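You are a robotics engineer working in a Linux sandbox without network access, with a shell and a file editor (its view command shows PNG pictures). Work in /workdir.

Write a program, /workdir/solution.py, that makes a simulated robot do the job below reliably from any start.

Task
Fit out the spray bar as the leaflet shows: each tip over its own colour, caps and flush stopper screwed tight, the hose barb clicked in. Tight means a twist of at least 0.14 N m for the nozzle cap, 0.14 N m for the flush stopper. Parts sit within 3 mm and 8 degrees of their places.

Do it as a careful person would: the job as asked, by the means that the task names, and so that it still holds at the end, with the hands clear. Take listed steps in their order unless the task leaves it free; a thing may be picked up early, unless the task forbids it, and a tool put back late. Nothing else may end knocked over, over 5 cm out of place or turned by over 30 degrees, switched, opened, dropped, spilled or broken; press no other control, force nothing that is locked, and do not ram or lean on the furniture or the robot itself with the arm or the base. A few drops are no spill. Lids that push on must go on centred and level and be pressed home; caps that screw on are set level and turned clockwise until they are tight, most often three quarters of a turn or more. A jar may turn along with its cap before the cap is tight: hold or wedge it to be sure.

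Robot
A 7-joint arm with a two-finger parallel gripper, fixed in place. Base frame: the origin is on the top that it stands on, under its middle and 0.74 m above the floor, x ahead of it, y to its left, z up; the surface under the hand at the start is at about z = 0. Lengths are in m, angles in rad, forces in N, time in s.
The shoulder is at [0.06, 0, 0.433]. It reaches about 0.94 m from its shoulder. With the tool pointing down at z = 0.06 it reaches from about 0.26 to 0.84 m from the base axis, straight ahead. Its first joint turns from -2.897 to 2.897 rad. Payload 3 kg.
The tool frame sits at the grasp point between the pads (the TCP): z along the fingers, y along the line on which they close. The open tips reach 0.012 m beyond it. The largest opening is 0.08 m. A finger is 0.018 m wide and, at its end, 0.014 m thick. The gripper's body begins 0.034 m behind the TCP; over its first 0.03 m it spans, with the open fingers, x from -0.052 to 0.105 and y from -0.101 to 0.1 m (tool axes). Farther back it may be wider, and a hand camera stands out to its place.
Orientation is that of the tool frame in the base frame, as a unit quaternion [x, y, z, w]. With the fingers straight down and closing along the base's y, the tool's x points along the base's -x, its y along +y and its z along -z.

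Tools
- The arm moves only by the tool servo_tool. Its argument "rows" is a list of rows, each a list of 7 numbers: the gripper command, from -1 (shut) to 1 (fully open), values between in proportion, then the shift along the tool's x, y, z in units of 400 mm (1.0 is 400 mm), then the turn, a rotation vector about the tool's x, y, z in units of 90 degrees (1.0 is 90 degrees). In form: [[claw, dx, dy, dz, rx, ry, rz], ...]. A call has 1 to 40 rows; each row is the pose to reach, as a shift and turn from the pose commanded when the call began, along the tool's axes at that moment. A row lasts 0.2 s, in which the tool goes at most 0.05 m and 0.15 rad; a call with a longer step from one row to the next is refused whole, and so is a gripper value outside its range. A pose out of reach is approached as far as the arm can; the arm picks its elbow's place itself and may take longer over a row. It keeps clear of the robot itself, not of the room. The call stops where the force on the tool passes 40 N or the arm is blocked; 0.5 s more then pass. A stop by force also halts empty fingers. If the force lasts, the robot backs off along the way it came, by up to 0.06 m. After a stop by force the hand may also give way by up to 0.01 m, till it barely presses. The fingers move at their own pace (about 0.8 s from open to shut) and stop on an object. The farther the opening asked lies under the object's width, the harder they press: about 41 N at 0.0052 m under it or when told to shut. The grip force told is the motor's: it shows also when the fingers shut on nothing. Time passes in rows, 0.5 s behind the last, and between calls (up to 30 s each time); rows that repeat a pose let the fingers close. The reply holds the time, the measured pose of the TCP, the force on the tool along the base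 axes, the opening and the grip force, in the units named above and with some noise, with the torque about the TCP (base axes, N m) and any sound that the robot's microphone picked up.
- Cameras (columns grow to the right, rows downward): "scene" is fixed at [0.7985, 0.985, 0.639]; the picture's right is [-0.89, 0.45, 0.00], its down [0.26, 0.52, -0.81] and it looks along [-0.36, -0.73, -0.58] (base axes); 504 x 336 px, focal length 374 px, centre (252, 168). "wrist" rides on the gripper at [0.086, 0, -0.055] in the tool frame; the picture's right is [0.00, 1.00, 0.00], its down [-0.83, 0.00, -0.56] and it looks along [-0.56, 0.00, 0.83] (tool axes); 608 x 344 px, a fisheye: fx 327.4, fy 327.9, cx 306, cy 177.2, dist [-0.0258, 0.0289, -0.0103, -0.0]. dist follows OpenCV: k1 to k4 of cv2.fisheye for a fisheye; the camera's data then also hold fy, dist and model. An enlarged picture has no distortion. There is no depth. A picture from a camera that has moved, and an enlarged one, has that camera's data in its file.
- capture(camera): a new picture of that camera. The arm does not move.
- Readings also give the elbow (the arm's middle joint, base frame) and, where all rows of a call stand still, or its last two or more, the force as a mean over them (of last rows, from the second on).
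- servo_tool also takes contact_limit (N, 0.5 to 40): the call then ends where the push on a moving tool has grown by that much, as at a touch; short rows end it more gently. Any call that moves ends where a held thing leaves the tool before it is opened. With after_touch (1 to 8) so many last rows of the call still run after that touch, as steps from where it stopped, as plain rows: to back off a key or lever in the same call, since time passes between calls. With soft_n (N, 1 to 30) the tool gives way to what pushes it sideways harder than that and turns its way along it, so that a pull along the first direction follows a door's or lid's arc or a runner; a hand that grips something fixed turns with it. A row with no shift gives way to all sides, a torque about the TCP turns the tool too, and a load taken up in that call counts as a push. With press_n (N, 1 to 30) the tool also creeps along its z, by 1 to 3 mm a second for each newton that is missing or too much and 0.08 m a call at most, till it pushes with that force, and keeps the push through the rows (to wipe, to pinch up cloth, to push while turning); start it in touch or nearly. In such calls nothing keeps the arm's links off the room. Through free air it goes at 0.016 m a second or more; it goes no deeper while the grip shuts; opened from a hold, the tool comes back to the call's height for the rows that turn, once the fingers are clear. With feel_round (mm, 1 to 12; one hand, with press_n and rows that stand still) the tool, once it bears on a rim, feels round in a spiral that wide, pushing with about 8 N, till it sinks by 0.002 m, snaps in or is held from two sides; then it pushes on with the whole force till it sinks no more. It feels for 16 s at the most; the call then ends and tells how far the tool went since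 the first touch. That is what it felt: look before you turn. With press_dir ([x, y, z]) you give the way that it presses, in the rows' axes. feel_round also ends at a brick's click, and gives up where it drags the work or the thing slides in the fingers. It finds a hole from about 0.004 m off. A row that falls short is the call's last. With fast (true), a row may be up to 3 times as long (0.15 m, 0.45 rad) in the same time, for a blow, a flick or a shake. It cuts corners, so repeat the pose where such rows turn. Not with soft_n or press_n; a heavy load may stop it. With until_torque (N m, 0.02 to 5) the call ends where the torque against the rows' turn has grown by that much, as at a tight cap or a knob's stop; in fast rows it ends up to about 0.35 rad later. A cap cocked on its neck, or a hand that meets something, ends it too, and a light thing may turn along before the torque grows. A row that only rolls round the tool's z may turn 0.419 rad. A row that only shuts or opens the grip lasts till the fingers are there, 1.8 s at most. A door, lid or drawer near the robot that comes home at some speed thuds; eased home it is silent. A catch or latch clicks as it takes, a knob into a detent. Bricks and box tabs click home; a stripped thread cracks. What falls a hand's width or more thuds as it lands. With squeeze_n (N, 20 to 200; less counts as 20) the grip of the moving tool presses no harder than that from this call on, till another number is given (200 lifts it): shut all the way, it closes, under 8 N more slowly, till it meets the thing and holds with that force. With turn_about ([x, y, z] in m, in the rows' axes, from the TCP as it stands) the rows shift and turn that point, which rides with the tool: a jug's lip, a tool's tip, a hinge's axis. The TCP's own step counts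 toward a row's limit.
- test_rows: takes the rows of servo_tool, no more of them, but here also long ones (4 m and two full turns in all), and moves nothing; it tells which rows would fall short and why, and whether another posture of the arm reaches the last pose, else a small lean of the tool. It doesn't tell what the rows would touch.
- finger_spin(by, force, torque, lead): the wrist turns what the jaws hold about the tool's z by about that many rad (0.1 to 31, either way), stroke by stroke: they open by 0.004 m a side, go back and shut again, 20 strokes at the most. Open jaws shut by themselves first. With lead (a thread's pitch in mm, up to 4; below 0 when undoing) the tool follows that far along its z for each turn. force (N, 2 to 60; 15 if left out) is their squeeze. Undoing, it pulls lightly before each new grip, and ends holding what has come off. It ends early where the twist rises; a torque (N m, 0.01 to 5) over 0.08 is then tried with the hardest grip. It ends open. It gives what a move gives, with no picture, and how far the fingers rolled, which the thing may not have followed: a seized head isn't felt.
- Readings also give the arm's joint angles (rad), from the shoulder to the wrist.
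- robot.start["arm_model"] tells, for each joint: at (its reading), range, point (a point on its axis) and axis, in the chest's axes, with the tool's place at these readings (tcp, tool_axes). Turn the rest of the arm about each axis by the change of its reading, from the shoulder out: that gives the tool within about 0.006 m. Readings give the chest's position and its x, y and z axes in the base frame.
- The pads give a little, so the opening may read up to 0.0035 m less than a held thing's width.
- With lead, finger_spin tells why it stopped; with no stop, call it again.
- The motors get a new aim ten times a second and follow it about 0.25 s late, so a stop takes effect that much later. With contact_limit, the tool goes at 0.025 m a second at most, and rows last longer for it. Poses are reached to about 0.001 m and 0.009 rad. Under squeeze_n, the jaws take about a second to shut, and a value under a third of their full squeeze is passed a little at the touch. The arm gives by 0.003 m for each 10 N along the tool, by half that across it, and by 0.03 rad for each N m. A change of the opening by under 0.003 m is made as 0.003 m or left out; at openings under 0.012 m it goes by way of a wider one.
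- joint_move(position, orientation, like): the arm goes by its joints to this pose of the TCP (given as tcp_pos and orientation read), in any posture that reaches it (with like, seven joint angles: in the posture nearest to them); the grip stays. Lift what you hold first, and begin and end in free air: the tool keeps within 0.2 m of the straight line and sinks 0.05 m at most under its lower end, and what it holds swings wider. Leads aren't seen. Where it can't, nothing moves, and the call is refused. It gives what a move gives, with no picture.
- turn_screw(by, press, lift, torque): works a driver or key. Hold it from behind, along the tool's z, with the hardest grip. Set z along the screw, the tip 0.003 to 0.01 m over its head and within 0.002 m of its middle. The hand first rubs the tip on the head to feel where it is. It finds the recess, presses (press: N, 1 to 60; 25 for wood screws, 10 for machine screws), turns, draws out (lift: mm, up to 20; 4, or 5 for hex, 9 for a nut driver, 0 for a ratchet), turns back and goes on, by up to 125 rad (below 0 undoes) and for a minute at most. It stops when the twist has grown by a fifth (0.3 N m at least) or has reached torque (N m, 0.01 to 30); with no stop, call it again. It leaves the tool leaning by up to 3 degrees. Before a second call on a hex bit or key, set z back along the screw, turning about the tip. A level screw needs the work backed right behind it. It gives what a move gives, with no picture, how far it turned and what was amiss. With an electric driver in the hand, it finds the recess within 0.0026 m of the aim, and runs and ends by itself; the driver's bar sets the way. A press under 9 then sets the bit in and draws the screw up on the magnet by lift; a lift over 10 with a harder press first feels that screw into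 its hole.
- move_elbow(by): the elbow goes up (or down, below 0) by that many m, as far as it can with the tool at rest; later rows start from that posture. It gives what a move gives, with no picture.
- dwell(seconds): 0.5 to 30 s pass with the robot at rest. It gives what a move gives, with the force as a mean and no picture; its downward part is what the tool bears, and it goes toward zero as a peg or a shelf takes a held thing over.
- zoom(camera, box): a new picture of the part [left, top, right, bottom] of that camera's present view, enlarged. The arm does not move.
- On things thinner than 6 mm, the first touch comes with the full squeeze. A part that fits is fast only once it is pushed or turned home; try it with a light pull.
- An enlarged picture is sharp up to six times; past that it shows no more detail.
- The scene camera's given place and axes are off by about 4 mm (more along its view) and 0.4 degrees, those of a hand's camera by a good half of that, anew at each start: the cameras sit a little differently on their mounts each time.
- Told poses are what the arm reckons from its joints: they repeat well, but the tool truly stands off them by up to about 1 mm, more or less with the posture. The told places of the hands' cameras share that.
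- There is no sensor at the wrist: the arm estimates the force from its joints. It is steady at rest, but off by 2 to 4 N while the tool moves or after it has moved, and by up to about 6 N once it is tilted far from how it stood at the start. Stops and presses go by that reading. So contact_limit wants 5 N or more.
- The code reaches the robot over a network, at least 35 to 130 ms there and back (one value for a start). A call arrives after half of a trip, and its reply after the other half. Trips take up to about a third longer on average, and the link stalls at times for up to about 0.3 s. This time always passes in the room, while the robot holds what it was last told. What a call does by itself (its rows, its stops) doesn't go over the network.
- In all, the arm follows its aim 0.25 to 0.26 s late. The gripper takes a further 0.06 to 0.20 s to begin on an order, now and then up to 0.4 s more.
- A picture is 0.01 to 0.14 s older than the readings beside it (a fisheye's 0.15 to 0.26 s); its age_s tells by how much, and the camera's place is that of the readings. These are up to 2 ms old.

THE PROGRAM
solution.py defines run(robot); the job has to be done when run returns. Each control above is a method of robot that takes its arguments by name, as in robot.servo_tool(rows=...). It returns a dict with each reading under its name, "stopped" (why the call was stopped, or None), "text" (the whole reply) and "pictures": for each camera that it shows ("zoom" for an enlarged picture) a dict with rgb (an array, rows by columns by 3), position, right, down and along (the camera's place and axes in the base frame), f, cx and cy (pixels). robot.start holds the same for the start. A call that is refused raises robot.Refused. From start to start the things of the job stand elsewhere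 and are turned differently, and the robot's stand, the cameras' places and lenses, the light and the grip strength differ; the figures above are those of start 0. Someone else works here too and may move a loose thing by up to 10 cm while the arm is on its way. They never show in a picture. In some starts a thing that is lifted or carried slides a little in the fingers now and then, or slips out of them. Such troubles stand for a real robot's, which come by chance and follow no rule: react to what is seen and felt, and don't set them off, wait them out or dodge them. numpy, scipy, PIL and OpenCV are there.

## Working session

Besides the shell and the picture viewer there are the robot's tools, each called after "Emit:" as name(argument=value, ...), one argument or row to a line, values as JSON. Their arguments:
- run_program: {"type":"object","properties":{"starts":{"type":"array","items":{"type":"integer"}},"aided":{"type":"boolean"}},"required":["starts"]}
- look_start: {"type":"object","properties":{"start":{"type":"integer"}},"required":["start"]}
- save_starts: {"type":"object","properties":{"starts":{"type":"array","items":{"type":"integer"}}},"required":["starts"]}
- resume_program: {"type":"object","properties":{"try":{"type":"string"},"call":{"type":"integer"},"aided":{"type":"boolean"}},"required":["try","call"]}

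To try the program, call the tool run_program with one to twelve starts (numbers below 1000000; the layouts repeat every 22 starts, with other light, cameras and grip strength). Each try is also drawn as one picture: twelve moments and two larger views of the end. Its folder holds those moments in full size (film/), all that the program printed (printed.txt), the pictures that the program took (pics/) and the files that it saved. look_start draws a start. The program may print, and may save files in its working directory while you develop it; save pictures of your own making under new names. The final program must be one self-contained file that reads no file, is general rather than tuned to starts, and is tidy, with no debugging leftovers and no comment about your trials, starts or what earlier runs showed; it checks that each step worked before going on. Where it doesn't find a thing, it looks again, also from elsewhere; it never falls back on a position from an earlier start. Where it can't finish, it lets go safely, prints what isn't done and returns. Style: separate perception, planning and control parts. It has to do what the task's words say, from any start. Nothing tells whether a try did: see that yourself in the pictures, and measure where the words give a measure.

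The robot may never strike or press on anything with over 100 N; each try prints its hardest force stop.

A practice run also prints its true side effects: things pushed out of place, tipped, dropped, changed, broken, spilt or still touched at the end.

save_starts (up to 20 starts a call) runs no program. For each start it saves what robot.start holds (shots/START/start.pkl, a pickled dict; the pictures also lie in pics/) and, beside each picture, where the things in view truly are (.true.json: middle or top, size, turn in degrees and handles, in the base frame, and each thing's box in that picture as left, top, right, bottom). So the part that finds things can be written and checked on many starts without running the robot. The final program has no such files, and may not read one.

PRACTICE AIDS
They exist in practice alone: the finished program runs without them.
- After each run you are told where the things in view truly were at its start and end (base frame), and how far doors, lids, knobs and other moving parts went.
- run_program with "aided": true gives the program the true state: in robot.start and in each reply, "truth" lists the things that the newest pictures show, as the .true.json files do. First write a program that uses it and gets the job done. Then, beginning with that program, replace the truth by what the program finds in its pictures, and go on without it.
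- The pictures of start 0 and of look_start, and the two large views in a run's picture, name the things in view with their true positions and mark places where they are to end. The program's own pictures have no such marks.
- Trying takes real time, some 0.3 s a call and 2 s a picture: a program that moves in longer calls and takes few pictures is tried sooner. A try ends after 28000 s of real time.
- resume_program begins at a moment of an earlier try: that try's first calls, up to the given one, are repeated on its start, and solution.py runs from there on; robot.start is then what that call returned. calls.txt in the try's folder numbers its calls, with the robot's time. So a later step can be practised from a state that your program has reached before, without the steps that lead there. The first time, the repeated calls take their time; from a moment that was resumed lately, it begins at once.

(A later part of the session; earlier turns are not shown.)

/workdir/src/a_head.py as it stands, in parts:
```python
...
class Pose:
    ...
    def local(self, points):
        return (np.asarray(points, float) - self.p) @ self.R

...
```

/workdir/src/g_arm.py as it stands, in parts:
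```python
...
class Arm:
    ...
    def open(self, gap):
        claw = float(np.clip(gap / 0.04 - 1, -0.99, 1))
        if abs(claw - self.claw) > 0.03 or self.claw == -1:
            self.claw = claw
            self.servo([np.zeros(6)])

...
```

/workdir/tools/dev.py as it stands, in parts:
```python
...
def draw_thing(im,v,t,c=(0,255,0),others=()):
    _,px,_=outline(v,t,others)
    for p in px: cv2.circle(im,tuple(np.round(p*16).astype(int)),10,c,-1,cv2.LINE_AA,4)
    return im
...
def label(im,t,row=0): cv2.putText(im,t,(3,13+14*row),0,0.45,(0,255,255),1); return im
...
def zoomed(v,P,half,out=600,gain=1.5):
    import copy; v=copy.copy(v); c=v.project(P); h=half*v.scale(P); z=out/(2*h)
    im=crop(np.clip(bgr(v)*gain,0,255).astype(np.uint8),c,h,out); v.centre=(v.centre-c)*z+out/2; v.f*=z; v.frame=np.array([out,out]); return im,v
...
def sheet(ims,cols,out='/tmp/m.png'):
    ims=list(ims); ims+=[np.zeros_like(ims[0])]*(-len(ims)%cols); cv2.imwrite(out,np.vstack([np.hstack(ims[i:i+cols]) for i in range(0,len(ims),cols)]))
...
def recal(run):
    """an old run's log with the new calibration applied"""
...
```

```bash
cd /workdir && cat src/c_see.py; cat tools/wrap.py; cat tools/dev.py
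```

```text
# ---------------------------------------------------------------------------- perception

# Colours are judged against the table's: hue (degrees, from red over yellow) and its leeway.
HUES = {"red": (15, 27), "orange": (55, 13), "brass": (80, 13), "yellow": (80, 13),
        "green": (180, 35), "blue": (243, 24), "purple": (292, 22)}


def soft(x):
    return np.clip(0.5 + 0.5 * x, 0, 1)


def tones(rgb):
    """Redness, yellowness and lightness of each pixel, as logarithms."""
    r, g, b = cv2.split(np.log(cv2.GaussianBlur(rgb.astype(np.float32), (0, 0), 0.8) + 12))
    return cv2.merge([r - g, (r + g) / 2 - b, (r + g + b) / 3])


def sample(image, pixels):
    """The image's values at the pixels; zero outside it."""
    grid = np.asarray(pixels, np.float32).reshape(-1, 2)
    rows = np.resize(grid, (len(grid) // 1000 + 1, 1000, 2)) if len(grid) else np.zeros((1, 1, 2), np.float32)
    values = cv2.remap(image, rows, None, cv2.INTER_LINEAR)
    return values.reshape(-1, *image.shape[2:])[:len(grid)].reshape(*np.shape(pixels)[:-1], *image.shape[2:])


class Eye:
    """The hand's camera: where it sits on the tool, and how it sees the table's colour."""

    def __init__(self, start):
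        picture = start["pictures"]["wrist"]
        axes = Rotation.from_matrix(np.array([picture[k] for k in ("right", "down", "along")]).T).as_matrix()
        self.told = tool_pose(start).inverse() @ Pose(np.array(picture["position"]), axes)
        self.mount = self.told
        self.f, self.centre = picture["f"], np.array([picture["cx"], picture["cy"]])
        self.frame = np.array(picture["rgb"].shape[1::-1])
        self.table = np.array([0.07, 0.22, 4.9], np.float32)

    def learn_table(self, views):
        """Of the colours that fill much of the pictures, the table's is the yellowest."""
        values = np.vstack([tones(view.rgb)[::4, ::4].reshape(-1, 3) for view in views])
        values = values[values[:, 2] > 3.9]
        tries = values[::len(values) // 400 + 1]
        alike = np.linalg.norm(values[None, :, :2] - tries[:, None, :2], axis=2) < 0.035
        shares = alike.mean(axis=1)
        chosen = alike[np.argmax(np.where(shares >= min(0.06, shares.max()), tries[:, 1], -np.inf))]
        for _ in range(4):
            self.table = np.median(values[chosen], axis=0)
            chosen = np.linalg.norm(values[:, :2] - self.table[:2], axis=1) < 0.045

    def box(self, tool, target, half):
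        """The part of the picture that shows the target and what lies within half of it."""
        way = (tool @ self.mount).local(target)
        middle = self.centre + self.f * angle_between(way, UP) * unit(way[:2])
        size = np.clip(self.f * np.arctan(half / np.linalg.norm(way)), 40, self.frame[1] / 2)
        middle = np.clip(middle, size, self.frame - size)
        return [float(v) for v in (*(middle - size), *(middle + size))]


class View:
    """An enlarged picture from the hand, with the tool's pose and opening when it was taken."""

    def __init__(self, picture, tool, gap, eye):
        self.rgb, self.f = np.asarray(picture["rgb"]), picture["f"]
        self.centre = np.array([picture["cx"], picture["cy"]])
        self.frame = np.array(self.rgb.shape[1::-1])
        self.tool, self.gap, self.eye = tool, gap, eye
        self._evidence = {}

    @property
    def camera(self):
        return self.tool @ self.eye.mount

    def project(self, points):
        local = self.camera.local(points)
        return local[..., :2] / np.maximum(local[..., 2:], 0.01) * self.f + self.centre

    def rays(self, pixels):
        way = (np.asarray(pixels, float) - self.centre) / self.f
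        return unit(np.concatenate([way, np.ones_like(way[..., :1])], -1) @ self.camera.R.T)

    def on_level(self, pixels, height):
        rays, origin = self.rays(pixels), self.camera.p
        return origin + rays * (height - origin[2]) / np.minimum(rays[..., 2:], -0.05)

    def scale(self, point):
        """Pixels for each metre at that point."""
        return self.f / max(self.camera.local(point)[2], 0.02)

    def holds(self, pixels, margin=0):
        return np.all((pixels >= margin) & (pixels < self.frame - 1 - margin), axis=-1)

    @property
    def fingers(self):
        return fingers(self.tool, self.gap)

    def cover(self, solids, grow=0):
        """The pixels that the solids take up, grown by so many pixels."""
        mask = np.zeros(self.rgb.shape[:2], np.uint8)
        for piece, pose in solids:
            pixels = np.clip(self.project(pose.apply(piece.points)), -2e4, 2e4)
            cv2.fillConvexPoly(mask, cv2.convexHull(np.round(pixels).astype(np.int32)), 1)
        return cv2.dilate(mask, np.ones((2 * int(grow) + 1,) * 2, np.uint8)) > 0

    @cached_property
    def tone(self):
        return tones(self.rgb) - self.eye.table

    @cached_property
    def backdrop(self):
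        """The lightness of what lies round each pixel, within some 4 cm."""
        width = int(np.clip(9 * self.frame[0] / (0.07 * self.scale(self.on_level(self.frame / 2, 0))), 12, 150))
        small = cv2.resize(self.tone[..., 2], (width, width), interpolation=cv2.INTER_AREA)
        return cv2.resize(ndimage.percentile_filter(small, 60, size=9, mode="reflect"), tuple(self.frame))

    def evidence(self, paint):
        """How much each pixel looks like that paint, from 0 to 1."""
        if paint not in self._evidence:
            self._evidence[paint] = self._judge(paint).astype(np.float32)
        return self._evidence[paint]

    def _judge(self, paint):
        red, yellow, light = cv2.split(self.tone)
        if paint in HUES:
            hue, leeway = np.radians(HUES[paint])
            off = np.abs(wrap(np.arctan2(yellow + 0.1, red + 0.04) - hue))
            return soft((np.hypot(red + 0.04, yellow + 0.1) - 0.38) / 0.1) * soft((leeway - off) / 0.08)
        if paint == "table":
            return soft((0.075 - np.hypot(red, yellow - 0.05 * np.minimum(light, 0))) / 0.03) * soft((light + 1.1) / 0.1)
        if paint == "paper":
            return soft((0.05 - np.hypot(red + 0.04, yellow + 0.14)) / 0.02) * soft((light + 0.4) / 0.1)
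        grey = soft((0.12 - np.hypot(red + 0.07, (yellow + 0.18) / 2)) / 0.03)
        if paint == "white":
            lift = light - self.backdrop
            return grey * soft((-0.085 - yellow) / 0.03) * soft((yellow + 0.205) / 0.04 + lift / 0.2)
        if paint == "black":
            return grey * soft((self.backdrop - light - 0.45) / 0.15)
        return grey * soft((-0.65 - light) / 0.15)


def outline(view, thing, others):
    """Points on the part of a thing's outline that shows, with their pixels and outward normals."""
    step, origin = 0.7 * MM * view.scale(thing.middle), view.camera.p
    found = []
    for piece in (p for p in thing.kind.pieces if p.paint):
        points = thing.pose.apply(piece.points)
        pixels = view.project(points)
        order = cv2.convexHull(pixels.astype(np.float32), returnPoints=False)[:, 0]
        order = np.append(order, order[0])
        sides = np.diff(pixels[order], axis=0)
        run = np.append(0, np.cumsum(np.linalg.norm(sides, axis=1)))
        at = np.arange(step / 2, run[-1], max(step, 1.5))
        along = unit(sides[np.searchsorted(run, at) - 1])
        points = np.stack([np.interp(at, run, c) for c in points[order].T], 1)
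        found.append((points, np.stack([along[:, 1], -along[:, 0]], 1), np.full(len(at), id(piece))))
    points, normals, owner = (np.concatenate(column) for column in zip(*found))
    pixels, depth = view.project(points), np.linalg.norm(points - origin, axis=1)
    outside, inside = view.rays(pixels + 0.4 * step * normals), view.rays(pixels - 0.4 * step * normals)
    shown = view.holds(pixels, 6)
    for piece, pose in thing.solids + list(others):
        entry = piece.entry(pose.local(origin), outside @ pose.R)
        limit = np.inf if piece.paint == thing.kind.paint else depth
        shown &= (entry >= limit) | (owner == id(piece))
    for piece, pose in view.fingers:
        for rays in (outside, inside):
            shown &= np.isinf(piece.entry(pose.local(origin), rays @ pose.R))
    return points[shown], pixels[shown], normals[shown]


def find_edges(view, paint, pixels, normals, reach):
    """How far outward of each pixel the paint ends, within reach, and how clear that edge is."""
    width = 3
    steps = np.arange(-int(reach) - 2 * width, int(reach) + 2 * width + 1)
    lines = pixels[:, None] + steps[:, None] * normals[:, None]
    tone = sample(view.tone, lines)
    profile = -tone[..., 2] / 0.6 if paint in ("black", "bore") else sample(view.evidence(paint), lines)
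    drop = ndimage.correlate1d(profile, np.r_[np.ones(width), 0, -np.ones(width)] / width, axis=1)
    drop = np.where(view.holds(lines, width + 1), drop, 0)[:, 2 * width:-2 * width]
    near = np.exp(-0.5 * (steps[2 * width:-2 * width] / max(reach, 1)) ** 2)
    rows, best = np.arange(len(pixels)), np.argmax(drop * near, axis=1)
    colour = sample(view.rgb.astype(np.float32), lines)
    change = np.linalg.norm(ndimage.gaussian_filter1d(colour, 0.8, axis=1, order=1), axis=2)
    window = best[:, None] + 2 * width + np.arange(-width, width + 1)
    peak = window[rows, np.argmax(change[rows[:, None], window] * np.hanning(2 * width + 7)[3:-3], axis=1)]
    a, b, c = (change[rows, peak + k] for k in (-1, 0, 1))
    shift = np.clip(0.5 * (a - c) / np.minimum(a - 2 * b + c, -1e-6), -0.5, 0.5)
    return steps[peak] + shift, soft((drop[rows, best] - 0.3) / 0.15)


def edge_terms(view, thing, others, span):
    """For each outline point: how it follows the thing's motion, how far off its edge is, and how clear."""
    points, pixels, normals = outline(view, thing, others)
    if len(points) < 12:
        return np.zeros((1, 7)), np.zeros(1), np.zeros(1), np.ones(1)
    scale = view.scale(thing.middle)
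    offsets, clear = find_edges(view, thing.kind.paint, pixels, normals, max(span * scale, 2))
    local = view.camera.local(points)
    slope = np.column_stack([normals, -np.sum(normals * local[:, :2], 1) / local[:, 2]]) @ view.camera.R.T
    J = np.column_stack([slope, np.cross(points - thing.middle, slope), np.ones(len(points))])
    return J, offsets * local[:, 2] / view.f, clear, np.full(len(points), 1 / scale)


def fit(views, thing, spread, axes=np.eye(3), others=(), reach=3 * MM):
    """Moves a thing till its outline lies on the pictures' edges.

    spread tells how far its middle (m) and its turn (rad) may be off, along and about the axes.
    """
    kind, pose, match = thing.kind, thing.pose, 0.0
    stiffness = np.diag(np.append(1 / np.square(spread), (0.06 * MM) ** -2))
    stiffness[:3, :3], stiffness[3:6, 3:6] = (axes @ s @ axes.T for s in (stiffness[:3, :3], stiffness[3:6, 3:6]))
    for span in np.geomspace(reach, 0.4 * MM, 7):
        now = Thing(kind, pose)
        terms = [edge_terms(view, now, others, span) for view in views]
        J, offsets, clear, pixel = (np.concatenate(column) for column in zip(*terms))
        drift = np.concatenate([now.middle - thing.middle, rotvec_of(pose.R @ thing.pose.R.T), [0]])
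        move, tolerance = np.zeros(7), np.maximum(max(span / 3, 0.25 * MM), 0.8 * pixel)
        for _ in range(5):
            weight = clear / (1 + ((offsets - J @ move) / tolerance) ** 2) ** 2 / tolerance ** 2
            move = np.linalg.solve(J.T @ (J * weight[:, None]) + stiffness, J.T @ (weight * offsets) - stiffness @ drift)
        pose = pose.turned(move[3:6], now.middle).shifted(move[:3])
        match = float(np.mean(clear * (np.abs(offsets - J @ move) < np.maximum(0.4 * MM, 1.2 * pixel))))
    return Thing(kind, pose, match)


def search(view, kind, poses, reach, hidden=None):
    """The one of the poses that, slid level by up to reach, covers the kind's paint best."""
    middle = poses[0].apply(kind.centre)
    zoom = min(1.0, 1.6 / MM / view.scale(middle))
    half, slide = (int(np.ceil(zoom * view.scale(middle) * 1.2 * d)) for d in (kind.size + 3 * MM, reach))
    corner = zoom * view.project(middle) - half
    warp = np.column_stack([zoom * np.eye(2), slide - corner])
    evidence = view.evidence(kind.paint)
    if kind is SEAL:
        evidence = np.maximum(evidence, small_holes(evidence > 0.5, (6 * MM * view.scale(middle)) ** 2 * np.pi))
    seen = ~view.cover(view.fingers) if hidden is None else ~(hidden | view.cover(view.fingers))
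    vote = cv2.warpAffine(cv2.GaussianBlur((2 * evidence - 1) * seen, (0, 0), 0.4 / zoom), warp, (2 * (half + slide) + 1,) * 2)
    best = (-np.inf,)
    for pose in poses:
        mask = np.zeros((2 * half + 1,) * 2, np.uint8)
        for piece in sorted(kind.pieces, key=lambda p: -np.linalg.norm(pose.apply(p.points.mean(0)) - view.camera.p)):
            pixels = zoom * view.project(pose.apply(piece.points)) - corner
            cv2.fillConvexPoly(mask, cv2.convexHull(np.round(16 * pixels).astype(np.int32)), int(bool(piece.paint)), shift=4)
        _, score, _, at = cv2.minMaxLoc(cv2.matchTemplate(vote, mask.astype(np.float32), cv2.TM_CCORR))
        best = max(best, (score, pose, mask, at), key=lambda b: b[0])
    _, pose, mask, (u, v) = best
    patch = vote[v:v + 2 * half + 1, u:u + 2 * half + 1]
    near = cv2.dilate(mask, np.ones((2 * int(3 * MM * zoom * view.scale(middle)) + 1,) * 2, np.uint8)) > 0
    both, inside = np.sum((patch > 0) & (mask > 0)), mask > 0
    either = both + np.sum((patch < 0) & inside) + np.sum((patch > 0) & near & ~inside) + 0.3 * np.sum((patch == 0) & inside)
    old = pose.apply(kind.centre)
    new = view.on_level(view.project(old) + (np.array([u, v]) - slide) / zoom, old[2])
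    return Thing(kind, pose.shifted(new - old), both / max(either, 1))


def small_holes(mask, area):
    _, labels, stats, _ = cv2.connectedComponentsWithStats((~mask).astype(np.uint8), connectivity=4)
    return ((stats[:, cv2.CC_STAT_AREA] < area)[labels] & ~mask).astype(np.float32)


def resting_poses(kind, rest, place):
    tilt, spin = np.radians(rest)
    sweep = 360 if abs(np.sin(tilt)) > 0.1 else 180 if kind.winged else 1
    return [kind.resting(place, turn(yaw * UP) @ turn([tilt, 0, 0]) @ turn(spin * UP))
            for yaw in np.radians(np.arange(0, sweep, 12))]


# ======================= development only: tracing
import pickle as _pk, functools as _ft
np.set_printoptions(precision=4, suppress=True, linewidth=200)
_LOG=[]; _T0=time.time(); _S={}; _TR=open('trace.txt','w')
def _p(*a):
    print(*a,file=_TR,flush=True)
def _d(x):
    if isinstance(x,Thing):
        return '<%s %s fl%.1f tilt%.0f yaw%.0f m%.2f>'%(x.kind.name,np.round(x.middle*1000,1),x.floor*1000,np.degrees(angle_between(x.pose.axis,UP)),np.degrees(heading(x.pose.R[:,0] if abs(x.pose.axis[2])>0.9 else x.pose.axis)),x.match)
    if isinstance(x,Way):
        R=x.poses[-1].R; return '<way %s c%.1f pitch%.0f yaw%.0f n%d gap%.0f>'%(np.round(x.poses[-1].p*1000,1),x.cost,-np.degrees(np.arcsin(R[2,0])),np.degrees(heading(np.cross(R[:,1],UP))),len(x.poses),x.gap*1000)
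    if isinstance(x,(Kind,Port)): return x.name
    if isinstance(x,Pose): return str(np.round(x.p*1000,1))
    if isinstance(x,View): return '<view %d>'%getattr(x,'n',-1)
    if isinstance(x,(float,np.floating)): return '%.4f'%x
    if isinstance(x,(list,tuple)): return '['+' '.join(map(_d,x[:3]))+']' if len(x)<6 else '[%d]'%len(x)
    return str(x)[:60] if isinstance(x,(int,str,bool,type(None),np.ndarray)) else type(x).__name__
def _wrap(owner,name,show=True):
    f=getattr(owner,name) if not isinstance(owner,dict) else owner[name]
    @_ft.wraps(f)
    def g(*a,**k):
        t=time.time(); args=' '.join(_d(x) for x in a[(0 if isinstance(owner,dict) else 1):])
        if show is None: _p('>>',name,args)
        try: r=f(*a,**k)
        except Exception as e:
            _p('  !',name,type(e).__name__,e); raise
        if show: _p('  ',name,args,'->',_d(r),'(%.1fs)'%(time.time()-t))
        return r
    owner.__setitem__(name,g) if isinstance(owner,dict) else setattr(owner,name,g)
_KEYS=('clock','tcp_pos','orientation','wrist_force','moment','finger_gap','finger_force','joint angles','elbow','chest position','chest axes','joints allow','truth','mean force')
class _Robot:
    def __init__(s,r): s.r=r; s.start=r.start; s.Refused=r.Refused; s.n=0; s.truth=r.start.get('truth')
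    def __getattr__(s,name):
        def f(**k):
            s.n+=1; t=time.time()
            try: l=getattr(s.r,name)(**k)
            except s.Refused as e: _p('   #%d'%s.n,name,'REFUSED',e); raise
            if name=='test_rows':
                if 'every row' not in l['text']: _p('     #%d'%s.n,l['text'][:150])
                return l
            if name=='zoom': s.truth=l.get('truth'); return l
            x=[y[:110] for y in l['text'].split('\n') if not y.startswith(_KEYS)]
            if x: _S.setdefault('sounds',[]).append(x)
            _p('     #%d'%s.n,name[:5],len(k.get('rows',[])),{a:b for a,b in k.items() if a not in('rows','position','orientation','like')} or '','t%.0f'%l['clock'],np.round(np.array(l['tcp_pos'])*1000,1),'F',l['wrist_force'],'Mz',l['moment'][2],'gap',round(l['finger_gap']*1000,1),'q7',l['joint angles'][6],
               'qerr%.2f'%np.abs(np.array(k['like'])-l['joint angles']).max() if 'like' in k else '',x or '','(%.1fs)'%(time.time()-t))
            return l
        return f
_pic=Scout.picture
def _picture(self,box):
    v=_pic(self,box); v.n=len(_LOG); _S['scout']=self
    _LOG.append(dict(jpg=cv2.imencode('.png',v.rgb)[1],f=v.f,c=v.centre,tool=(v.tool.p,v.tool.R),gap=v.gap,call=self.robot.n,truth=self.robot.truth,q=self.arm.posture,
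        loose=[(t.kind.name,t.pose.p,t.pose.R,t.match) for t in self.site.loose],fitted=[(t.kind.name,t.pose.p,t.pose.R,t.match) for t in self.site.fitted]))
    tr=self.robot.truth or []
    c=v.on_level(v.frame/2,0.03); near=[t for t in tr if 'leaflet' not in t['name'] and np.linalg.norm(v.project(np.array(t['centre']))-v.frame/2)<130] if v.f>900 else []
    _p('     #%d'%self.robot.n,'view',v.n,*['TRUE %s %s tilt%s yaw%s z%s'%(t['name'],t['centre'],t['tilt'],t['yaw'],t.get('foot_top_z')) for t in near])
    return v
Scout.picture=_picture
_fih=fit_in_hand
def fit_in_hand(view,load,others):
    t=time.time(); r=_fih(view,load,others); _LOG[view.n]['load']=[(x.kind.name,x.pose.p,x.pose.R,x.match) for x in(load,r)]
    _p('   in hand',_d(Thing(r.kind,view.tool@r.pose,r.match)),'moved',np.round((r.middle-load.middle)*1000,1),np.round(np.degrees(rotvec_of(r.pose.R@load.pose.R.T)),1),'(%.1fs)'%(time.time()-t)); return r
_fit=fit
def fit(views,thing,*a,**k):
    r=_fit(views,thing,*a,**k)
    if _sys._getframe(1).f_code.co_name in('pick','sits_right'): _p('   fit',_d(views),_d(r),'moved',np.round((r.middle-thing.middle)*1000,1))
    return r
import sys as _sys
_cal=calibrate
def calibrate(eye,kin,bar,S,M):
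    mount,o,b,res=out=_cal(eye,kin,bar,S,M); m=eye.told.inverse()@mount; a=np.round(heading(b.pose.R[:,0])/(np.pi/4))*np.pi/4
    _p('   calib',len(S),len(M),'bar',np.round(b.pose.p@turn(a*UP)*1000,1),'%.2f'%np.degrees(heading(b.pose.R[:,0])),'mount',np.round(m.p*1000,1),np.round(rotvec_of(m.R)*1000,1),'joints',np.round(o*1000,1),'res %.2f %.2f'%(1000*np.sqrt(np.mean(res**2)),1000*res.max())); return out
for _n in('seal_shows','sits_right','find_bar','find_leaflet','find_rack'): _wrap(globals(),_n)
for _n in('go','examine'): _wrap(Scout,_n)
_wrap(Site,'take_in'); _wrap(Arm,'feel_along')
for _n in('do','pick','put','lay_down','screw_down','press_home','empty_hand','check_seat','pat_down'): _wrap(Fitter,_n,None)
_wrap(Scout,'scan',None); _wrap(Fitter,'twist')
_ex=Scout.explore
def _explore(self):
    _ex(self)
    for t in self.site.loose: _p('   loose',_d(t),np.round(self.site.bar.pose.local(t.middle)[:2],3))
Scout.explore=_explore
_eh=Fitter.empty_hand
def _empty(self):
    _S['setbacks']=_S.get('setbacks',0)+1
    if _S['setbacks']>_MAXSET: raise DeadEnd('dev abort')
    _eh(self)
Fitter.empty_hand=_empty; _MAXSET=4
_run=run
def run(robot):
    try: _run(_Robot(robot))
    finally:
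        sc=_S.get('scout'); print('real %.0f s'%(time.time()-_T0),'views',len(_LOG))
        if sc and sc.site.bar:
            P=lambda p:p and (p.p,p.R)
            _pk.dump(dict(views=_LOG,start=robot.start,mount=P(sc.eye.mount),table=sc.eye.table,bar=P(sc.site.bar.pose),joints=sc.arm.offsets,leaflet=P(sc.site.leaflet),racks=[P(sc.site.racks.get(k)) for k in RACKS]),open('log.pkl','wb'))
"""exec'd by the offline scripts: loads src and adds drawing helpers"""
import glob,pickle,sys,time
for _f in sorted(glob.glob('src/[a-z]_*.py')): exec(compile(open(_f).read(),_f,'exec'))
from tools.data import *
from tools.mont import mont
np.set_printoptions(precision=4,suppress=True,linewidth=170)
def view_of(l,eye): return View(l['pic'],tool_pose(l['arm']),l['arm']['finger_gap'],eye)
def bgr(v): return np.ascontiguousarray(v.rgb[...,::-1])
def draw_solids(im,v,solids,c=(0,255,0)):
    for piece,pose in solids:
        cv2.polylines(im,[cv2.convexHull(np.round(np.clip(v.project(pose.apply(piece.points)),-1e4,1e4)*16).astype(np.int32))],True,c,1,cv2.LINE_AA,4)
    return im
def draw_thing(im,v,t,c=(0,255,0),others=()):
    _,px,_=outline(v,t,others)
    for p in px: cv2.circle(im,tuple(np.round(p*16).astype(int)),10,c,-1,cv2.LINE_AA,4)
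    return im
def crop(im,c,h,out=None):
    o=out or 2*h; z=o/(2*h)
    return cv2.warpAffine(im,np.array([[z,0,o/2-z*c[0]],[0,z,o/2-z*c[1]]]),(o,o),flags=cv2.INTER_CUBIC)
def label(im,t,row=0): cv2.putText(im,t,(3,13+14*row),0,0.45,(0,255,255),1); return im
def tilt_of(p): return np.degrees(angle_between(p.axis,UP))
CAL=pickle.load(open('/workdir/tools/calib.pkl','rb'))
def setup(r):
    L=log(r); eye=Eye(L[-1]['start']); eye.learn_table([view_of(l,eye) for l in L if l['tag']=='over'])
    c=CAL[r]; eye.mount=Pose(c[0],c[1]); return L,eye,Bar(Pose(c[2],c[3]),dict(zip(NOZZLES,('yellow','purple','green'))))
def zoomed(v,P,half,out=600,gain=1.5):
    import copy; v=copy.copy(v); c=v.project(P); h=half*v.scale(P); z=out/(2*h)
    im=crop(np.clip(bgr(v)*gain,0,255).astype(np.uint8),c,h,out); v.centre=(v.centre-c)*z+out/2; v.f*=z; v.frame=np.array([out,out]); return im,v
def start0():
    L=pickle.load(open('runs/007_start0/log.pkl','rb')); eye=Eye(pickle.load(open('shots/0/start.pkl','rb')))
    eye.learn_table([view_of(l,eye) for l in L[32:]])
    bar=Bar(Pose(np.array([0.435,0.2717,0]),turn(np.pi/4*UP)),{},{})
    P=dict(F=FLUSH,Y=NOZZLES[0],P=NOZZLES[1],G=NOZZLES[2],I=INLET)
    S=[find_bore(view_of(l,eye),bar,P[l['tag'][4]],0.006) for l in L if l['tag'].startswith('port')]
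    S=[s for s in S if s and angle_between(s.view.camera.R@s.place,-UP)>0.3]
    bar,res=calibrate(eye,bar,S); return L,eye,bar,res
KN={'nozzle strainer':STRAINER,'rubber seal':SEAL,'nozzle cap':CAP,'hose barb':BARB,'flush stopper':STOPPER,**{p+' nozzle tip':k for p,k in TIPS.items()}}
LEAF={r:Pose(*x) for r,x in pickle.load(open('/workdir/tools/leaf.pkl','rb')).items()}
def true_things(r,L=None):
    """things from the truth; lying ones by the pictures"""
    L,eye,bar=setup(r); out=[]
    for t in L[-1]['truth']:
        if t['name'] not in KN: continue
        k=KN[t['name']]
        if t['tilt']==0 and not k.winged: out.append(Thing(k,Pose(np.array([*t['centre'][:2],t['foot_top_z'][0]]),np.eye(3)))); continue
        V=[view_of(l,eye) for l in L if l['tag'] in(t['name'],'survey')]; V=[v for v in V if v.holds(v.project(np.array(t['centre'])),15) and not v.cover(v.fingers,3)[tuple(v.project(np.array(t['centre'])).astype(int)[::-1])]]
        V.sort(key=lambda v:-v.f); fl=0.005*(t['foot_top_z'][0]>0.003) if t['tilt']==0 else 0.005*(t['centre'][2]>0.0125)
        f=identify(V[:1],k,np.array([*t['centre'][:2],fl]),bar.solids,0.012)
        out.append(Thing(k,f.pose.shifted([0,0,fl-f.floor]),f.match))
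    return out
KB={k.name:k for k in KINDS}
def load(run):
    """a dev run's log: (log, eye, site, view getter)"""
    r=sorted(glob.glob('runs/%s*'%run))[-1] if not run.startswith('runs') else run
    G=pickle.load(open(r+'/log.pkl','rb')); eye=Eye(G['start']); eye.table=G['table']; eye.mount=Pose(*G['mount']); site=Site()
    site.bar=Bar(Pose(*G['bar']),{}); site.leaflet=G['leaflet'] and Pose(*G['leaflet'])
    site.racks={k:Pose(site.bar.pose.apply(np.append(k.place,0)*MM),site.bar.pose.R) for k in RACKS}
    def V(n):
        l=G['views'][n]; site.loose,site.fitted=([Thing(KB[k],Pose(p,R),m) for k,p,R,m in l[x]] for x in('loose','fitted'))
        v=View(dict(rgb=cv2.imdecode(l['jpg'],1),f=l['f'],cx=l['c'][0],cy=l['c'][1]),Pose(*l['tool']),l['gap'],eye); v.n=n; v.truth=l['truth']
        v.loads=[Thing(KB[k],v.tool@Pose(p,R),m) for k,p,R,m in l.get('load',[])]
        return v
    return G,eye,site,V
def sheet(ims,cols,out='/tmp/m.png'):
    ims=list(ims); ims+=[np.zeros_like(ims[0])]*(-len(ims)%cols); cv2.imwrite(out,np.vstack([np.hstack(ims[i:i+cols]) for i in range(0,len(ims),cols)]))
def draw_terms(im,w,v,t,others=(),span=0.6*MM):
    P,px,nr=outline(v,t,others); off,cl=find_edges(v,t.kind.paint,px,nr,max(span*v.scale(t.middle),2))
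    for p,o,c,n in zip(w.project(P),off,cl,nr):
        good=c>0.5 and abs(o)/v.scale(t.middle)<0.4*MM
        cv2.circle(im,tuple(np.round(p*16).astype(int)),20,(0,255,0) if good else (0,255,255) if c>0.5 else (0,0,255),-1,cv2.LINE_AA,4)
    return im
def world(r,upto=14):
    """layout r with the first upto parts fitted: site, planner factory, kinematics"""
    L,eye,bar=setup(r); site=Site(); site.bar=bar; site.leaflet=LEAF[r]
    site.racks={k:Pose(bar.pose.apply(np.append(k.place,0)*MM),bar.pose.R) for k in RACKS}
    kin=Kinematics(L[-1]['start']); q=kin.inverse([Pose(bar.pose.p+0.25*UP,tool_axes(heading(bar.pose.p)+np.pi))])[0][0]
    steps=[(k,p) for ks in([STRAINER]*3,[SEAL]*3,[TIPS[c] for c in('yellow','purple','green')],[CAP]*3) for k,p in zip(ks,NOZZLES)]+[(BARB,INLET),(STOPPER,FLUSH)]
    site.fitted=[Thing(k,site.seat(k,p,True)) for k,p in steps[:upto]]; site.surveys=[view_of(l,eye) for l in L if l['tag']=='survey']
    return site,lambda without=None:Planner(kin,room_of(site,without),q,[]),eye
RUNS=sorted(glob.glob('runs/01[34]_*'))
def recal(run):
    """an old run's log with the new calibration applied"""
    G,eye,site,V=load(run); S=[]; kin=Kinematics(G['start'])
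    for n in range(5,min(26,len(G["views"]))):
        v=V(n)
        if G['views'][n]['loose']: break
        if v.f<1000: continue
        p=min(PORTS,key=lambda p:np.linalg.norm(v.project(site.bar.mouth(p))-v.frame/2)); s=find_bore(v,site.bar,p,3*MM)
        if s is not None: S.append(Sighting(p,v,G['views'][n]['q'],s))
    M=[m for v in [V(n) for n in range(8) if V(n).f<700] for m in find_pads(v)]
    eye.mount,off,site.bar,res=calibrate(eye,kin,site.bar,S,M)
    def W(n):
        v=V(n); e=kin.errors([G['views'][n]['q']],off)[0]; v.tool=e@v.tool; v.loads=[Thing(t.kind,e@t.pose,t.match) for t in v.loads]; return v
    return G,eye,site,W
```

View /workdir/start0/pics/000_scene.png

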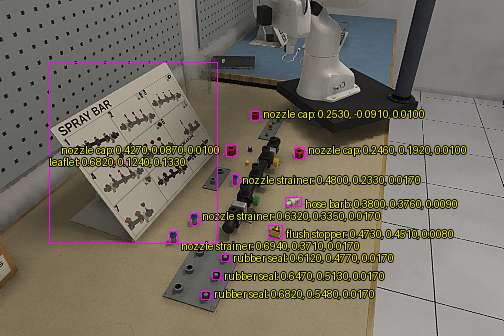

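```bash
cd /workdir && cat tools/plan.py tools/sum.py tools/tr.sh tools/ed.py tools/build.sh; ls runs | tail -20; df -h /workdir | tail -1
```

```text
exec(open('tools/dev.py').read())
import os
for r in RUNS[int(sys.argv[1])::int(sys.argv[2])]:
    site,P,eye=world(r,0); f='/tmp/true_%s.pkl'%r[-2:]
    if not os.path.exists(f): pickle.dump([(t.kind.name,t.pose.p,t.pose.R) for t in true_things(r)],open(f,'wb'))
    site.loose=[Thing(KB[k],Pose(p,R)) for k,p,R in pickle.load(open(f,'rb'))]
    steps=[(k,p) for ks in([STRAINER]*3,[SEAL]*3,[TIPS[c] for c in('yellow','purple','green')],[CAP]*3) for k,p in zip(ks,NOZZLES)]+[(BARB,INLET),(STOPPER,FLUSH)]
    out=[]
    for k,p in steps:
        th=next(t for t in site.loose if t.kind is k); pl=P(th); t0=time.time(); g=next(pl.transfers(th,site.seat(k,p)),None); loc=np.round(site.bar.pose.local(th.middle)*1000).astype(int)
        if g is None:
            g=next(pl.grasps(th,grasp_poses(th)),None); how='hold'
            if g is None: g=next(pl.grasps(th,pinch_poses(th)),None); how='pinch' if g else 'NONE'
            out.append('%s%s:%s%s(%.0fs)'%(k.name.split()[-1],loc,how,'%.1f'%g.cost if g else '',time.time()-t0))
        elif g.cost>7.5+2*(k is STOPPER): out.append('%s%s:c%.1f'%(k.name.split()[-1],loc,g.cost))
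        site.forget(th); site.fitted.append(Thing(k,site.seat(k,p,True)))
    print(int(r[-2:])%22,*out,flush=True)
"""sum.py RUNPREFIX : one line per try with the nudges per put, setbacks, calibration"""
import glob,re,sys
for r in sorted(glob.glob('/workdir/runs/%s*'%sys.argv[1])):
    L=open(r+'/trace.txt').read().split('\n'); out=[]; cur=None; cal=''
    for l in L:
        if l.startswith('   calib'): cal=l[8:]
        if l.startswith('>> do '): out.append('|'+l[6:10].strip()); cur=None
        elif l.startswith('>> put'): out.append(0); cur='put'
        elif l.startswith('>> lay_down'): out.append('L'); cur=None
        elif l.startswith('>> pat_down'): out.append('P'); cur=None
        elif l.startswith('>> empty_hand'): out.append('!'); cur=None
        elif l.startswith('>> '): cur=None
        elif cur=='put' and l.startswith('   feel_along'): out[-1]+=1
    print(r[-9:],' '.join(map(str,out)).replace('|','/ '))
    if len(sys.argv)>2: print('    ',cal)
#!/bin/sh
# tr.sh RUN FROM_PATTERN N : compact trace
f=$(ls -d /workdir/runs/$1* | tail -1)/trace.txt
grep -v "take_in\|   go " $f | sed 's/ q7 [-0-9.]* / /; s/ ([0-9.]*s)$//; s/stopped in row \([0-9]*\): the force on the tool changed.*/TOUCH r\1/; s/TRUE nozzle /T /g; s/contact_limit/cl/' | cut -c1-${W:-190} | grep -m1 -A$3 -- "$2"
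def sub(path,*pairs):
    path='/workdir/src/'+path if '/' not in path else path; s=open(path).read()
    for a,b in zip(pairs[::2],pairs[1::2]):
        if isinstance(a,tuple):
            i=s.index(a[0]); j=s.index(a[1],i+1) if a[1] else len(s); s=s[:i]+b+s[j:]
        else:
            assert s.count(a)==1,(s.count(a),a); s=s.replace(a,b)
    open(path,'w').write(s)
#!/bin/sh
# build.sh [dev [extra.py]] : writes solution.py
cd /workdir
if [ "$1" = dev ]; then cat src/[a-z]_*.py tools/wrap.py $2 > solution.py; else cat src/[a-z]_*.py > solution.py; fi
python3 -c "exec(compile(open('solution.py').read().replace(\"open('trace.txt','w')\",'None'),'solution.py','exec'))"
015_start66
016_start66
016_start67
016_start68
017_start0
018_start66
018_start69
018_start70
019_start69
020_start69
021_start69
022_start66
022_start70
022_start71
023_start88
023_start89
023_start90
023_start91
023_start92
023_start93
/dev/vda        252G  3.9G   78G   5% /
```

```bash
cd /workdir && cat > tools/inhand.py <<'E'
"""inhand.py RUNPREFIX [thr]: in-hand fits that moved much or matched badly"""
import glob,re,sys,collections,numpy as np
st=collections.defaultdict(list); thr=float(sys.argv[2]) if len(sys.argv)>2 else 1.2
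for r in sorted(glob.glob('/workdir/runs/%s*'%sys.argv[1])):
    view=''
    for l in open(r+'/trace.txt'):
        if ' view ' in l: view=l.split()[2]
        m=re.match(r'   in hand <([a-z ]+) \[.*tilt(\d+).* m([\d.]+)> moved \[(.*?)\] \[(.*?)\]',l)
        if m:
            d,a=np.array(m[4].split(),float),np.array(m[5].split(),float); st[m[1].split()[-1]].append(float(m[3]))
            if np.linalg.norm(d)>thr or np.linalg.norm(a)>3.5*thr or float(m[3])<0.55: print(r[-11:],view,m[1],'tilt',m[2],'m',m[3],d,a)
for k,v in st.items(): print(k,len(v),np.percentile(v,[0,10,50,90]).round(2))
E
python3 tools/inhand.py 023
```

```text
023_start88 21 strainer tilt 1 m 0.85 [-1.6 -0.4 -0.5] [-0.3  0.3 -0. ]
023_start88 53 seal tilt 9 m 1.00 [-1.5 -0.6 -1.5] [-8.6 -1.9  0. ]
023_start88 58 seal tilt 6 m 1.00 [-1.7 -0.5 -0.9] [ 6.5 -0.9 -0.1]
023_start88 68 seal tilt 4 m 1.00 [-1.1 -0.4 -1.2] [ 4.9  0.2 -0.1]
023_start88 88 seal tilt 27 m 1.00 [ 0.5 -0.6 -2.9] [ -1.4 -27.1   0.4]
023_start89 49 seal tilt 11 m 1.00 [-1.5  0.2 -0.8] [-11.1  -2.9   0.2]
023_start90 38 seal tilt 4 m 1.00 [-0.6  0.  -0.8] [-4.1 -1.9  0.1]
023_start90 51 seal tilt 5 m 1.00 [-1.6  0.1 -0.8] [5.2 0.3 0.1]
023_start91 99 cap tilt 90 m 0.98 [-1.9  0.  -0.6] [-1.1 -0.2  0.7]
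023_start91 114 hose barb tilt 1 m 0.98 [ 0.4  0.  -4.7] [-0.1 -0.4  0.4]
023_start91 128 flush stopper tilt 114 m 1.00 [-1.2 -0.1 -0.4] [ 0.1  0.1 -0.1]
023_start92 114 flush stopper tilt 4 m 0.92 [0.2 0.  1.2] [-0.6  4.4 -0.1]
023_start93 40 seal tilt 5 m 1.00 [-1.1  0.2 -1. ] [ 5.6  0.4 -0.1]
023_start93 54 seal tilt 1 m 1.00 [-1.5  0.3 -0.4] [-1.2  0.3 -0.1]
023_start93 104 hose barb tilt 96 m 0.64 [ 0.5  0.1 -3.2] [ 0.1 -7.2  0.7]
023_start93 105 hose barb tilt 7 m 0.97 [-0.4  0.1  3.3] [-0.   6.6 -0.3]
023_start93 127 flush stopper tilt 114 m 0.99 [1.7 1.  0.4] [-0.7 -0.   3.4]
strainer 44 [0.76 0.82 0.85 0.89]
seal 48 [0.86 0.97 1.   1.  ]
tip 30 [0.67 0.76 0.96 1.  ]
cap 33 [0.71 0.92 0.97 0.99]
barb 24 [0.62 0.78 0.94 0.97]
stopper 25 [0.79 0.88 0.99 1.  ]
```

```bash
cd /workdir && export PYTHONPATH=$PYTHONPATH:. && cat > /tmp/a.py <<'E'
exec(open('tools/dev.py').read())
ims=[]
for run,ns in (('023_start88',(53,58,68)),('023_start89',(49,)),('023_start90',(38,51)),('023_start93',(40,54))):
    G,eye,site,V=recal(run)
    for n in ns:
        v=V(n); im,w=zoomed(v,v.loads[0].middle,0.016,380)
        draw_thing(im,w,v.loads[0],(0,0,255)); draw_thing(im,w,v.loads[1],(0,255,0))
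        ims.append(label(im,'%s %d gap %.1f pitch %.0f z%.1f'%(run[-2:],n,v.gap*1000,-np.degrees(np.arcsin(v.tool.R[2,0])),1000*v.tool.local(v.loads[0].middle)[2])))
sheet(ims,4)
E
python3 /tmp/a.py; W=230 tools/tr.sh 023_start89 "do seal middle" 32; W=230 tools/tr.sh 023_start91 "do hose" 60 | tail -42
```

```text
>> do seal middle nozzle
     #132 joint 0  t253 [720.2 441.1  98.8] F [0.4, -0.3, -0.8] Mz -0.01 gap 24.0 qerr0.01 
     #133 view 46
     #134 joint 0  t259 [716.4 445.1 102.1] F [-0.7, -1.0, -0.4] Mz -0.1 gap 24.0 qerr0.15 
     #135 view 47
   examine <seal [720.1 444.6  12.6] fl11.2 tilt0 yaw2 m0.93> -> <seal [717.7 442.6  17.4] fl16.0 tilt0 yaw-2 m0.96>
>> pick <seal [717.7 442.6  17.4] fl16.0 tilt0 yaw-2 m0.96> chain
     #136 servo 1  t262 [716.4 445.1 101.7] F [0.0, -0.2, 0.6] Mz 0.0 gap 29.0  
     #137 joint 0  t264 [718.3 445.   86.3] F [0.1, -0.6, -0.2] Mz -0.1 gap 29.0 qerr0.02 
     #139 view 48 TRUE rubber seal [0.718, 0.442, 0.017] tilt0 yaw-135.0 z[0.015, 0.018]
   fit [<view 48>] <seal [717.3 443.   17.3] fl15.8 tilt1 yaw-2 m1.00> moved [-0.5  0.4 -0.1]
     #140 servo 20 {'cl': 7} t269 [718.  444.7  26.7] F [-0.1, 0.0, -0.2] Mz -0.02 gap 29.0  
   feel_along [[718.3 444.9  86.5] [718.3 444.9  26.5]] -> 0.0000
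     #141 servo 1 {'squeeze_n': 20} t270 [718.5 444.3  26.9] F [1.0, -1.4, 0.1] Mz -0.06 gap 15.3  
     #142 servo 6  t272 [718.1 444.7  85.9] F [-0.2, -0.8, -2.4] Mz -0.17 gap 15.3  
     #143 view 49 TRUE rubber seal [0.718, 0.442, 0.078] tilt12 yaw-138.0 z[0.074, 0.081]
   in hand <seal [717.7 444.4  77.4] fl74.3 tilt11 yaw1 m1.00> moved [-1.5  0.2 -0.8] [-11.1  -2.9   0.2]
>> put [470.2 166.7  79.1] middle nozzle
     #144 joint 0  t276 [468.8 167.1 139.9] F [-0.6, 2.2, 0.4] Mz -0.06 gap 15.3 qerr0.02 
     #146 view 50 TRUE rubber seal [0.47, 0.164, 0.132] tilt1 yaw-123.0 z[0.13, 0.134]
   in hand <seal [469.9 166.  131.5] fl130.0 tilt0 yaw15 m1.00> moved [0. 0. 0.] [-0. -0.  0.]
     #147 servo 18 {'cl': 9} t281 [469.5 168.4  95.3] F [-1.4, 0.1, 3.7] Mz 0.02 gap 15.3  
   feel_along [[469.1 167.8 139.4] [469.1 167.8  93.9]] 0.0116 9 -> 0.0000
     #148 servo 1  t282 [469.  167.6  93.9] F [-0.5, 0.7, 0.4] Mz 0.03 gap 23.2  
     #149 servo 5  t284 [469.2 168.  139.2] F [-1.1, 0.2, 0.1] Mz -0.1 gap 23.2  
>> check_seat <seal [470.2 166.7  80.5] fl79.1 tilt0 yaw15 m1.00> middle nozzle
     #150 view 51 TRUE rubber seal [0.471, 0.167, 0.081] tilt0 yaw-128.0 z[0.079, 0.082] T strainer [0.47, 0.166, 0.071] tilt0 yaw-124.0 z[0.054, 0.087]
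   paint_agrees <view 51> <strainer [470.2 166.7  70.6] fl54.1 tilt0 yaw-46 m0.99> [6] -> float32
   paint_agrees <view 51> <strainer [470.2 166.7  70.6] fl54.1 tilt0 yaw-46 m0.99> [[Piece [470.3 166.7   0.2]] [Piece [470.3 166.7   0.2]] [Piece [470.3 166.7   0.2]]] -> float32
   sits_right <view 51> <seal [470.2 166.7  80.5] fl79.1 tilt0 yaw15 m1.00> Site -> <seal [470.2 166.7  80.5] fl79.1 tilt0 yaw15 m1.00>
>> do seal third nozzle
     #151 joint 0  t288 [677.6 408.8 101. ] F [0.2, -0.1, -0.5] Mz -0.09 gap 23.2 qerr0.04 
     #152 view 52
     #451 joint 0  t879 [551.9 310.2 380.1] F [0.6, -2.7, 2.5] Mz -0.02 gap 16.4 qerr0.01 
     #452 joint 0  t883 [621.1 325.7 117.1] F [3.5, -4.4, 3.2] Mz -0.02 gap 16.4 qerr0.02 
     #454 view 114
   in hand <hose barb [622.  324.6 121.4] fl98.4 tilt1 yaw30 m0.98> moved [ 0.4  0.  -4.7] [-0.1 -0.4  0.4]
     #455 servo 21 {'cl': 9} t889 [623.6 321.6  71.2] F [2.4, -4.4, 4.0] Mz 0.4 gap 16.4  
   feel_along [[623.6 321.3 117.4] [623.6 321.3  70.9]] 0.0175 9 -> 0.0000
     #456 servo 1  t890 [623.6 321.6  71.1] F [2.6, -4.5, 3.8] Mz 0.37 gap 24.4  
     #457 servo 5  t892 [623.6 321.3 117.8] F [4.0, -3.6, 4.2] Mz 0.01 gap 24.4  
>> check_seat <hose barb [624.5 320.2  72.2] fl49.2 tilt0 yaw30 m1.00> IN
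     #458 view 115
   fit [<view 115>] <hose barb [624.6 320.3  72.6] fl49.6 tilt0 yaw31 m0.97> moved [0.1 0.1 0.4]
   sits_right <view 115> <hose barb [624.5 320.2  72.2] fl49.2 tilt0 yaw30 m1.00> Site -> <hose barb [624.5 320.2  72.2] fl49.2 tilt0 yaw31 m0.97>
>> press_home <hose barb [624.5 320.2  72.2] fl49.2 tilt0 yaw31 m0.97> IN
     #459 servo 1  t894 [623.6 321.2 117.6] F [4.0, -3.5, 4.1] Mz 0.01 gap 24.4  
     #460 joint 0  t896 [624.7 320.  371.9] F [0.6, -3.1, 1.6] Mz 0.0 gap 24.4 qerr0.02 
     #461 joint 0  t898 [624.7 320.5 131.7] F [1.6, -1.7, 0.8] Mz -0.14 gap 24.4 qerr0.03 
     #463 servo 17 {'cl': 7} t902 [624.3 319.8  86.7] F [1.6, -3.4, 4.2] Mz -0.12 gap 24.4  
   feel_along [[624.5 320.2 132.2] [624.5 320.2  87.2]] -> 0.0000
     #464 servo 1 {'squeeze_n': 200} t903 [624.3 319.9  86.8] F [1.7, -3.3, 4.3] Mz -0.11 gap 8.1  
     #465 servo 26 {'cl': 30} t907 [625.  320.4  85.3] F [1.6, -3.0, 4.5] Mz -0.16 gap 8.1  ['heard: snap', 'TOUCH r17
     #466 servo 1  t908 [624.8 320.4  85.3] F [6.1, -1.7, 4.1] Mz -0.13 gap 8.1  
     #467 servo 1  t909 [624.7 320.3  85.2] F [2.0, -2.1, 3.4] Mz -0.16 gap 26.0  
     #468 servo 5  t911 [624.  320.3 132.5] F [1.5, -1.8, 2.9] Mz -0.2 gap 26.0  
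>> check_seat <hose barb [624.5 320.2  71.2] fl48.2 tilt0 yaw0 m1.00> IN
     #469 view 116 TRUE hose barb [0.624, 0.32, 0.071] tilt0 yaw88.0 z[0.048, 0.094]
   fit [<view 116>] <hose barb [624.3 320.   71.4] fl48.4 tilt1 yaw-2 m1.00> moved [-0.2 -0.3  0.2]
   sits_right <view 116> <hose barb [624.5 320.2  71.2] fl48.2 tilt0 yaw0 m1.00> Site -> <hose barb [624.5 320.2  71.2] fl48.2 tilt0 yaw-2 m1.00>
>> do flush stopper FLUSH
     #470 joint 0  t914 [429.8 -50.6  87.4] F [1.9, -3.2, 2.0] Mz -0.08 gap 26.0 qerr0.01 
     #471 view 117
     #472 joint 0  t920 [425.2 -44.6  92.8] F [1.2, -1.6, 1.4] Mz 0.1 gap 26.0 qerr0.12 
     #473 view 118
   examine <flush stopper [426.7 -50.1   1.3] fl-7.4 tilt114 yaw97 m0.77> -> <flush stopper [426.3 -47.7   8.8] fl0.0 tilt114 yaw99 m0.81>
>> pick <flush stopper [426.3 -47.7   8.8] fl0.0 tilt114 yaw99 m0.81> generator
     #474 servo 1  t932 [425.1 -44.6  92.8] F [1.3, -1.6, 1.4] Mz 0.1 gap 42.1  
     #475 joint 0  t934 [426.1 -47.9  73.3] F [1.2, -1.2, 2.9] Mz 0.01 gap 42.1 qerr0.04 
     #477 view 119 TRUE flush stopper [0.426, -0.048, 0.008] tilt114 yaw-171.0 z[-0.006, 0.023]
   fit [<view 119>] <flush stopper [426.3 -48.    8.7] fl-0.0 tilt114 yaw99 m0.99> moved [ 0.1 -0.3 -0.1]
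     #478 servo 20 {'cl': 7} t940 [426.2 -48.1  13.5] F [1.3, -0.9, 3.1] Mz -0.05 gap 42.1  
   feel_along [[426.3 -48.   73.4] [426.3 -48.   13.4]] -> 0.0000
     #479 servo 1 {'squeeze_n': 200} t941 [426.1 -48.1  13.4] F [1.2, -0.8, 2.9] Mz -0.05 gap 29.1  
     #480 servo 6  t943 [426.1 -48.2  73.4] F [2.4, -2.0, 1.5] Mz -0.13 gap 29.1  
```

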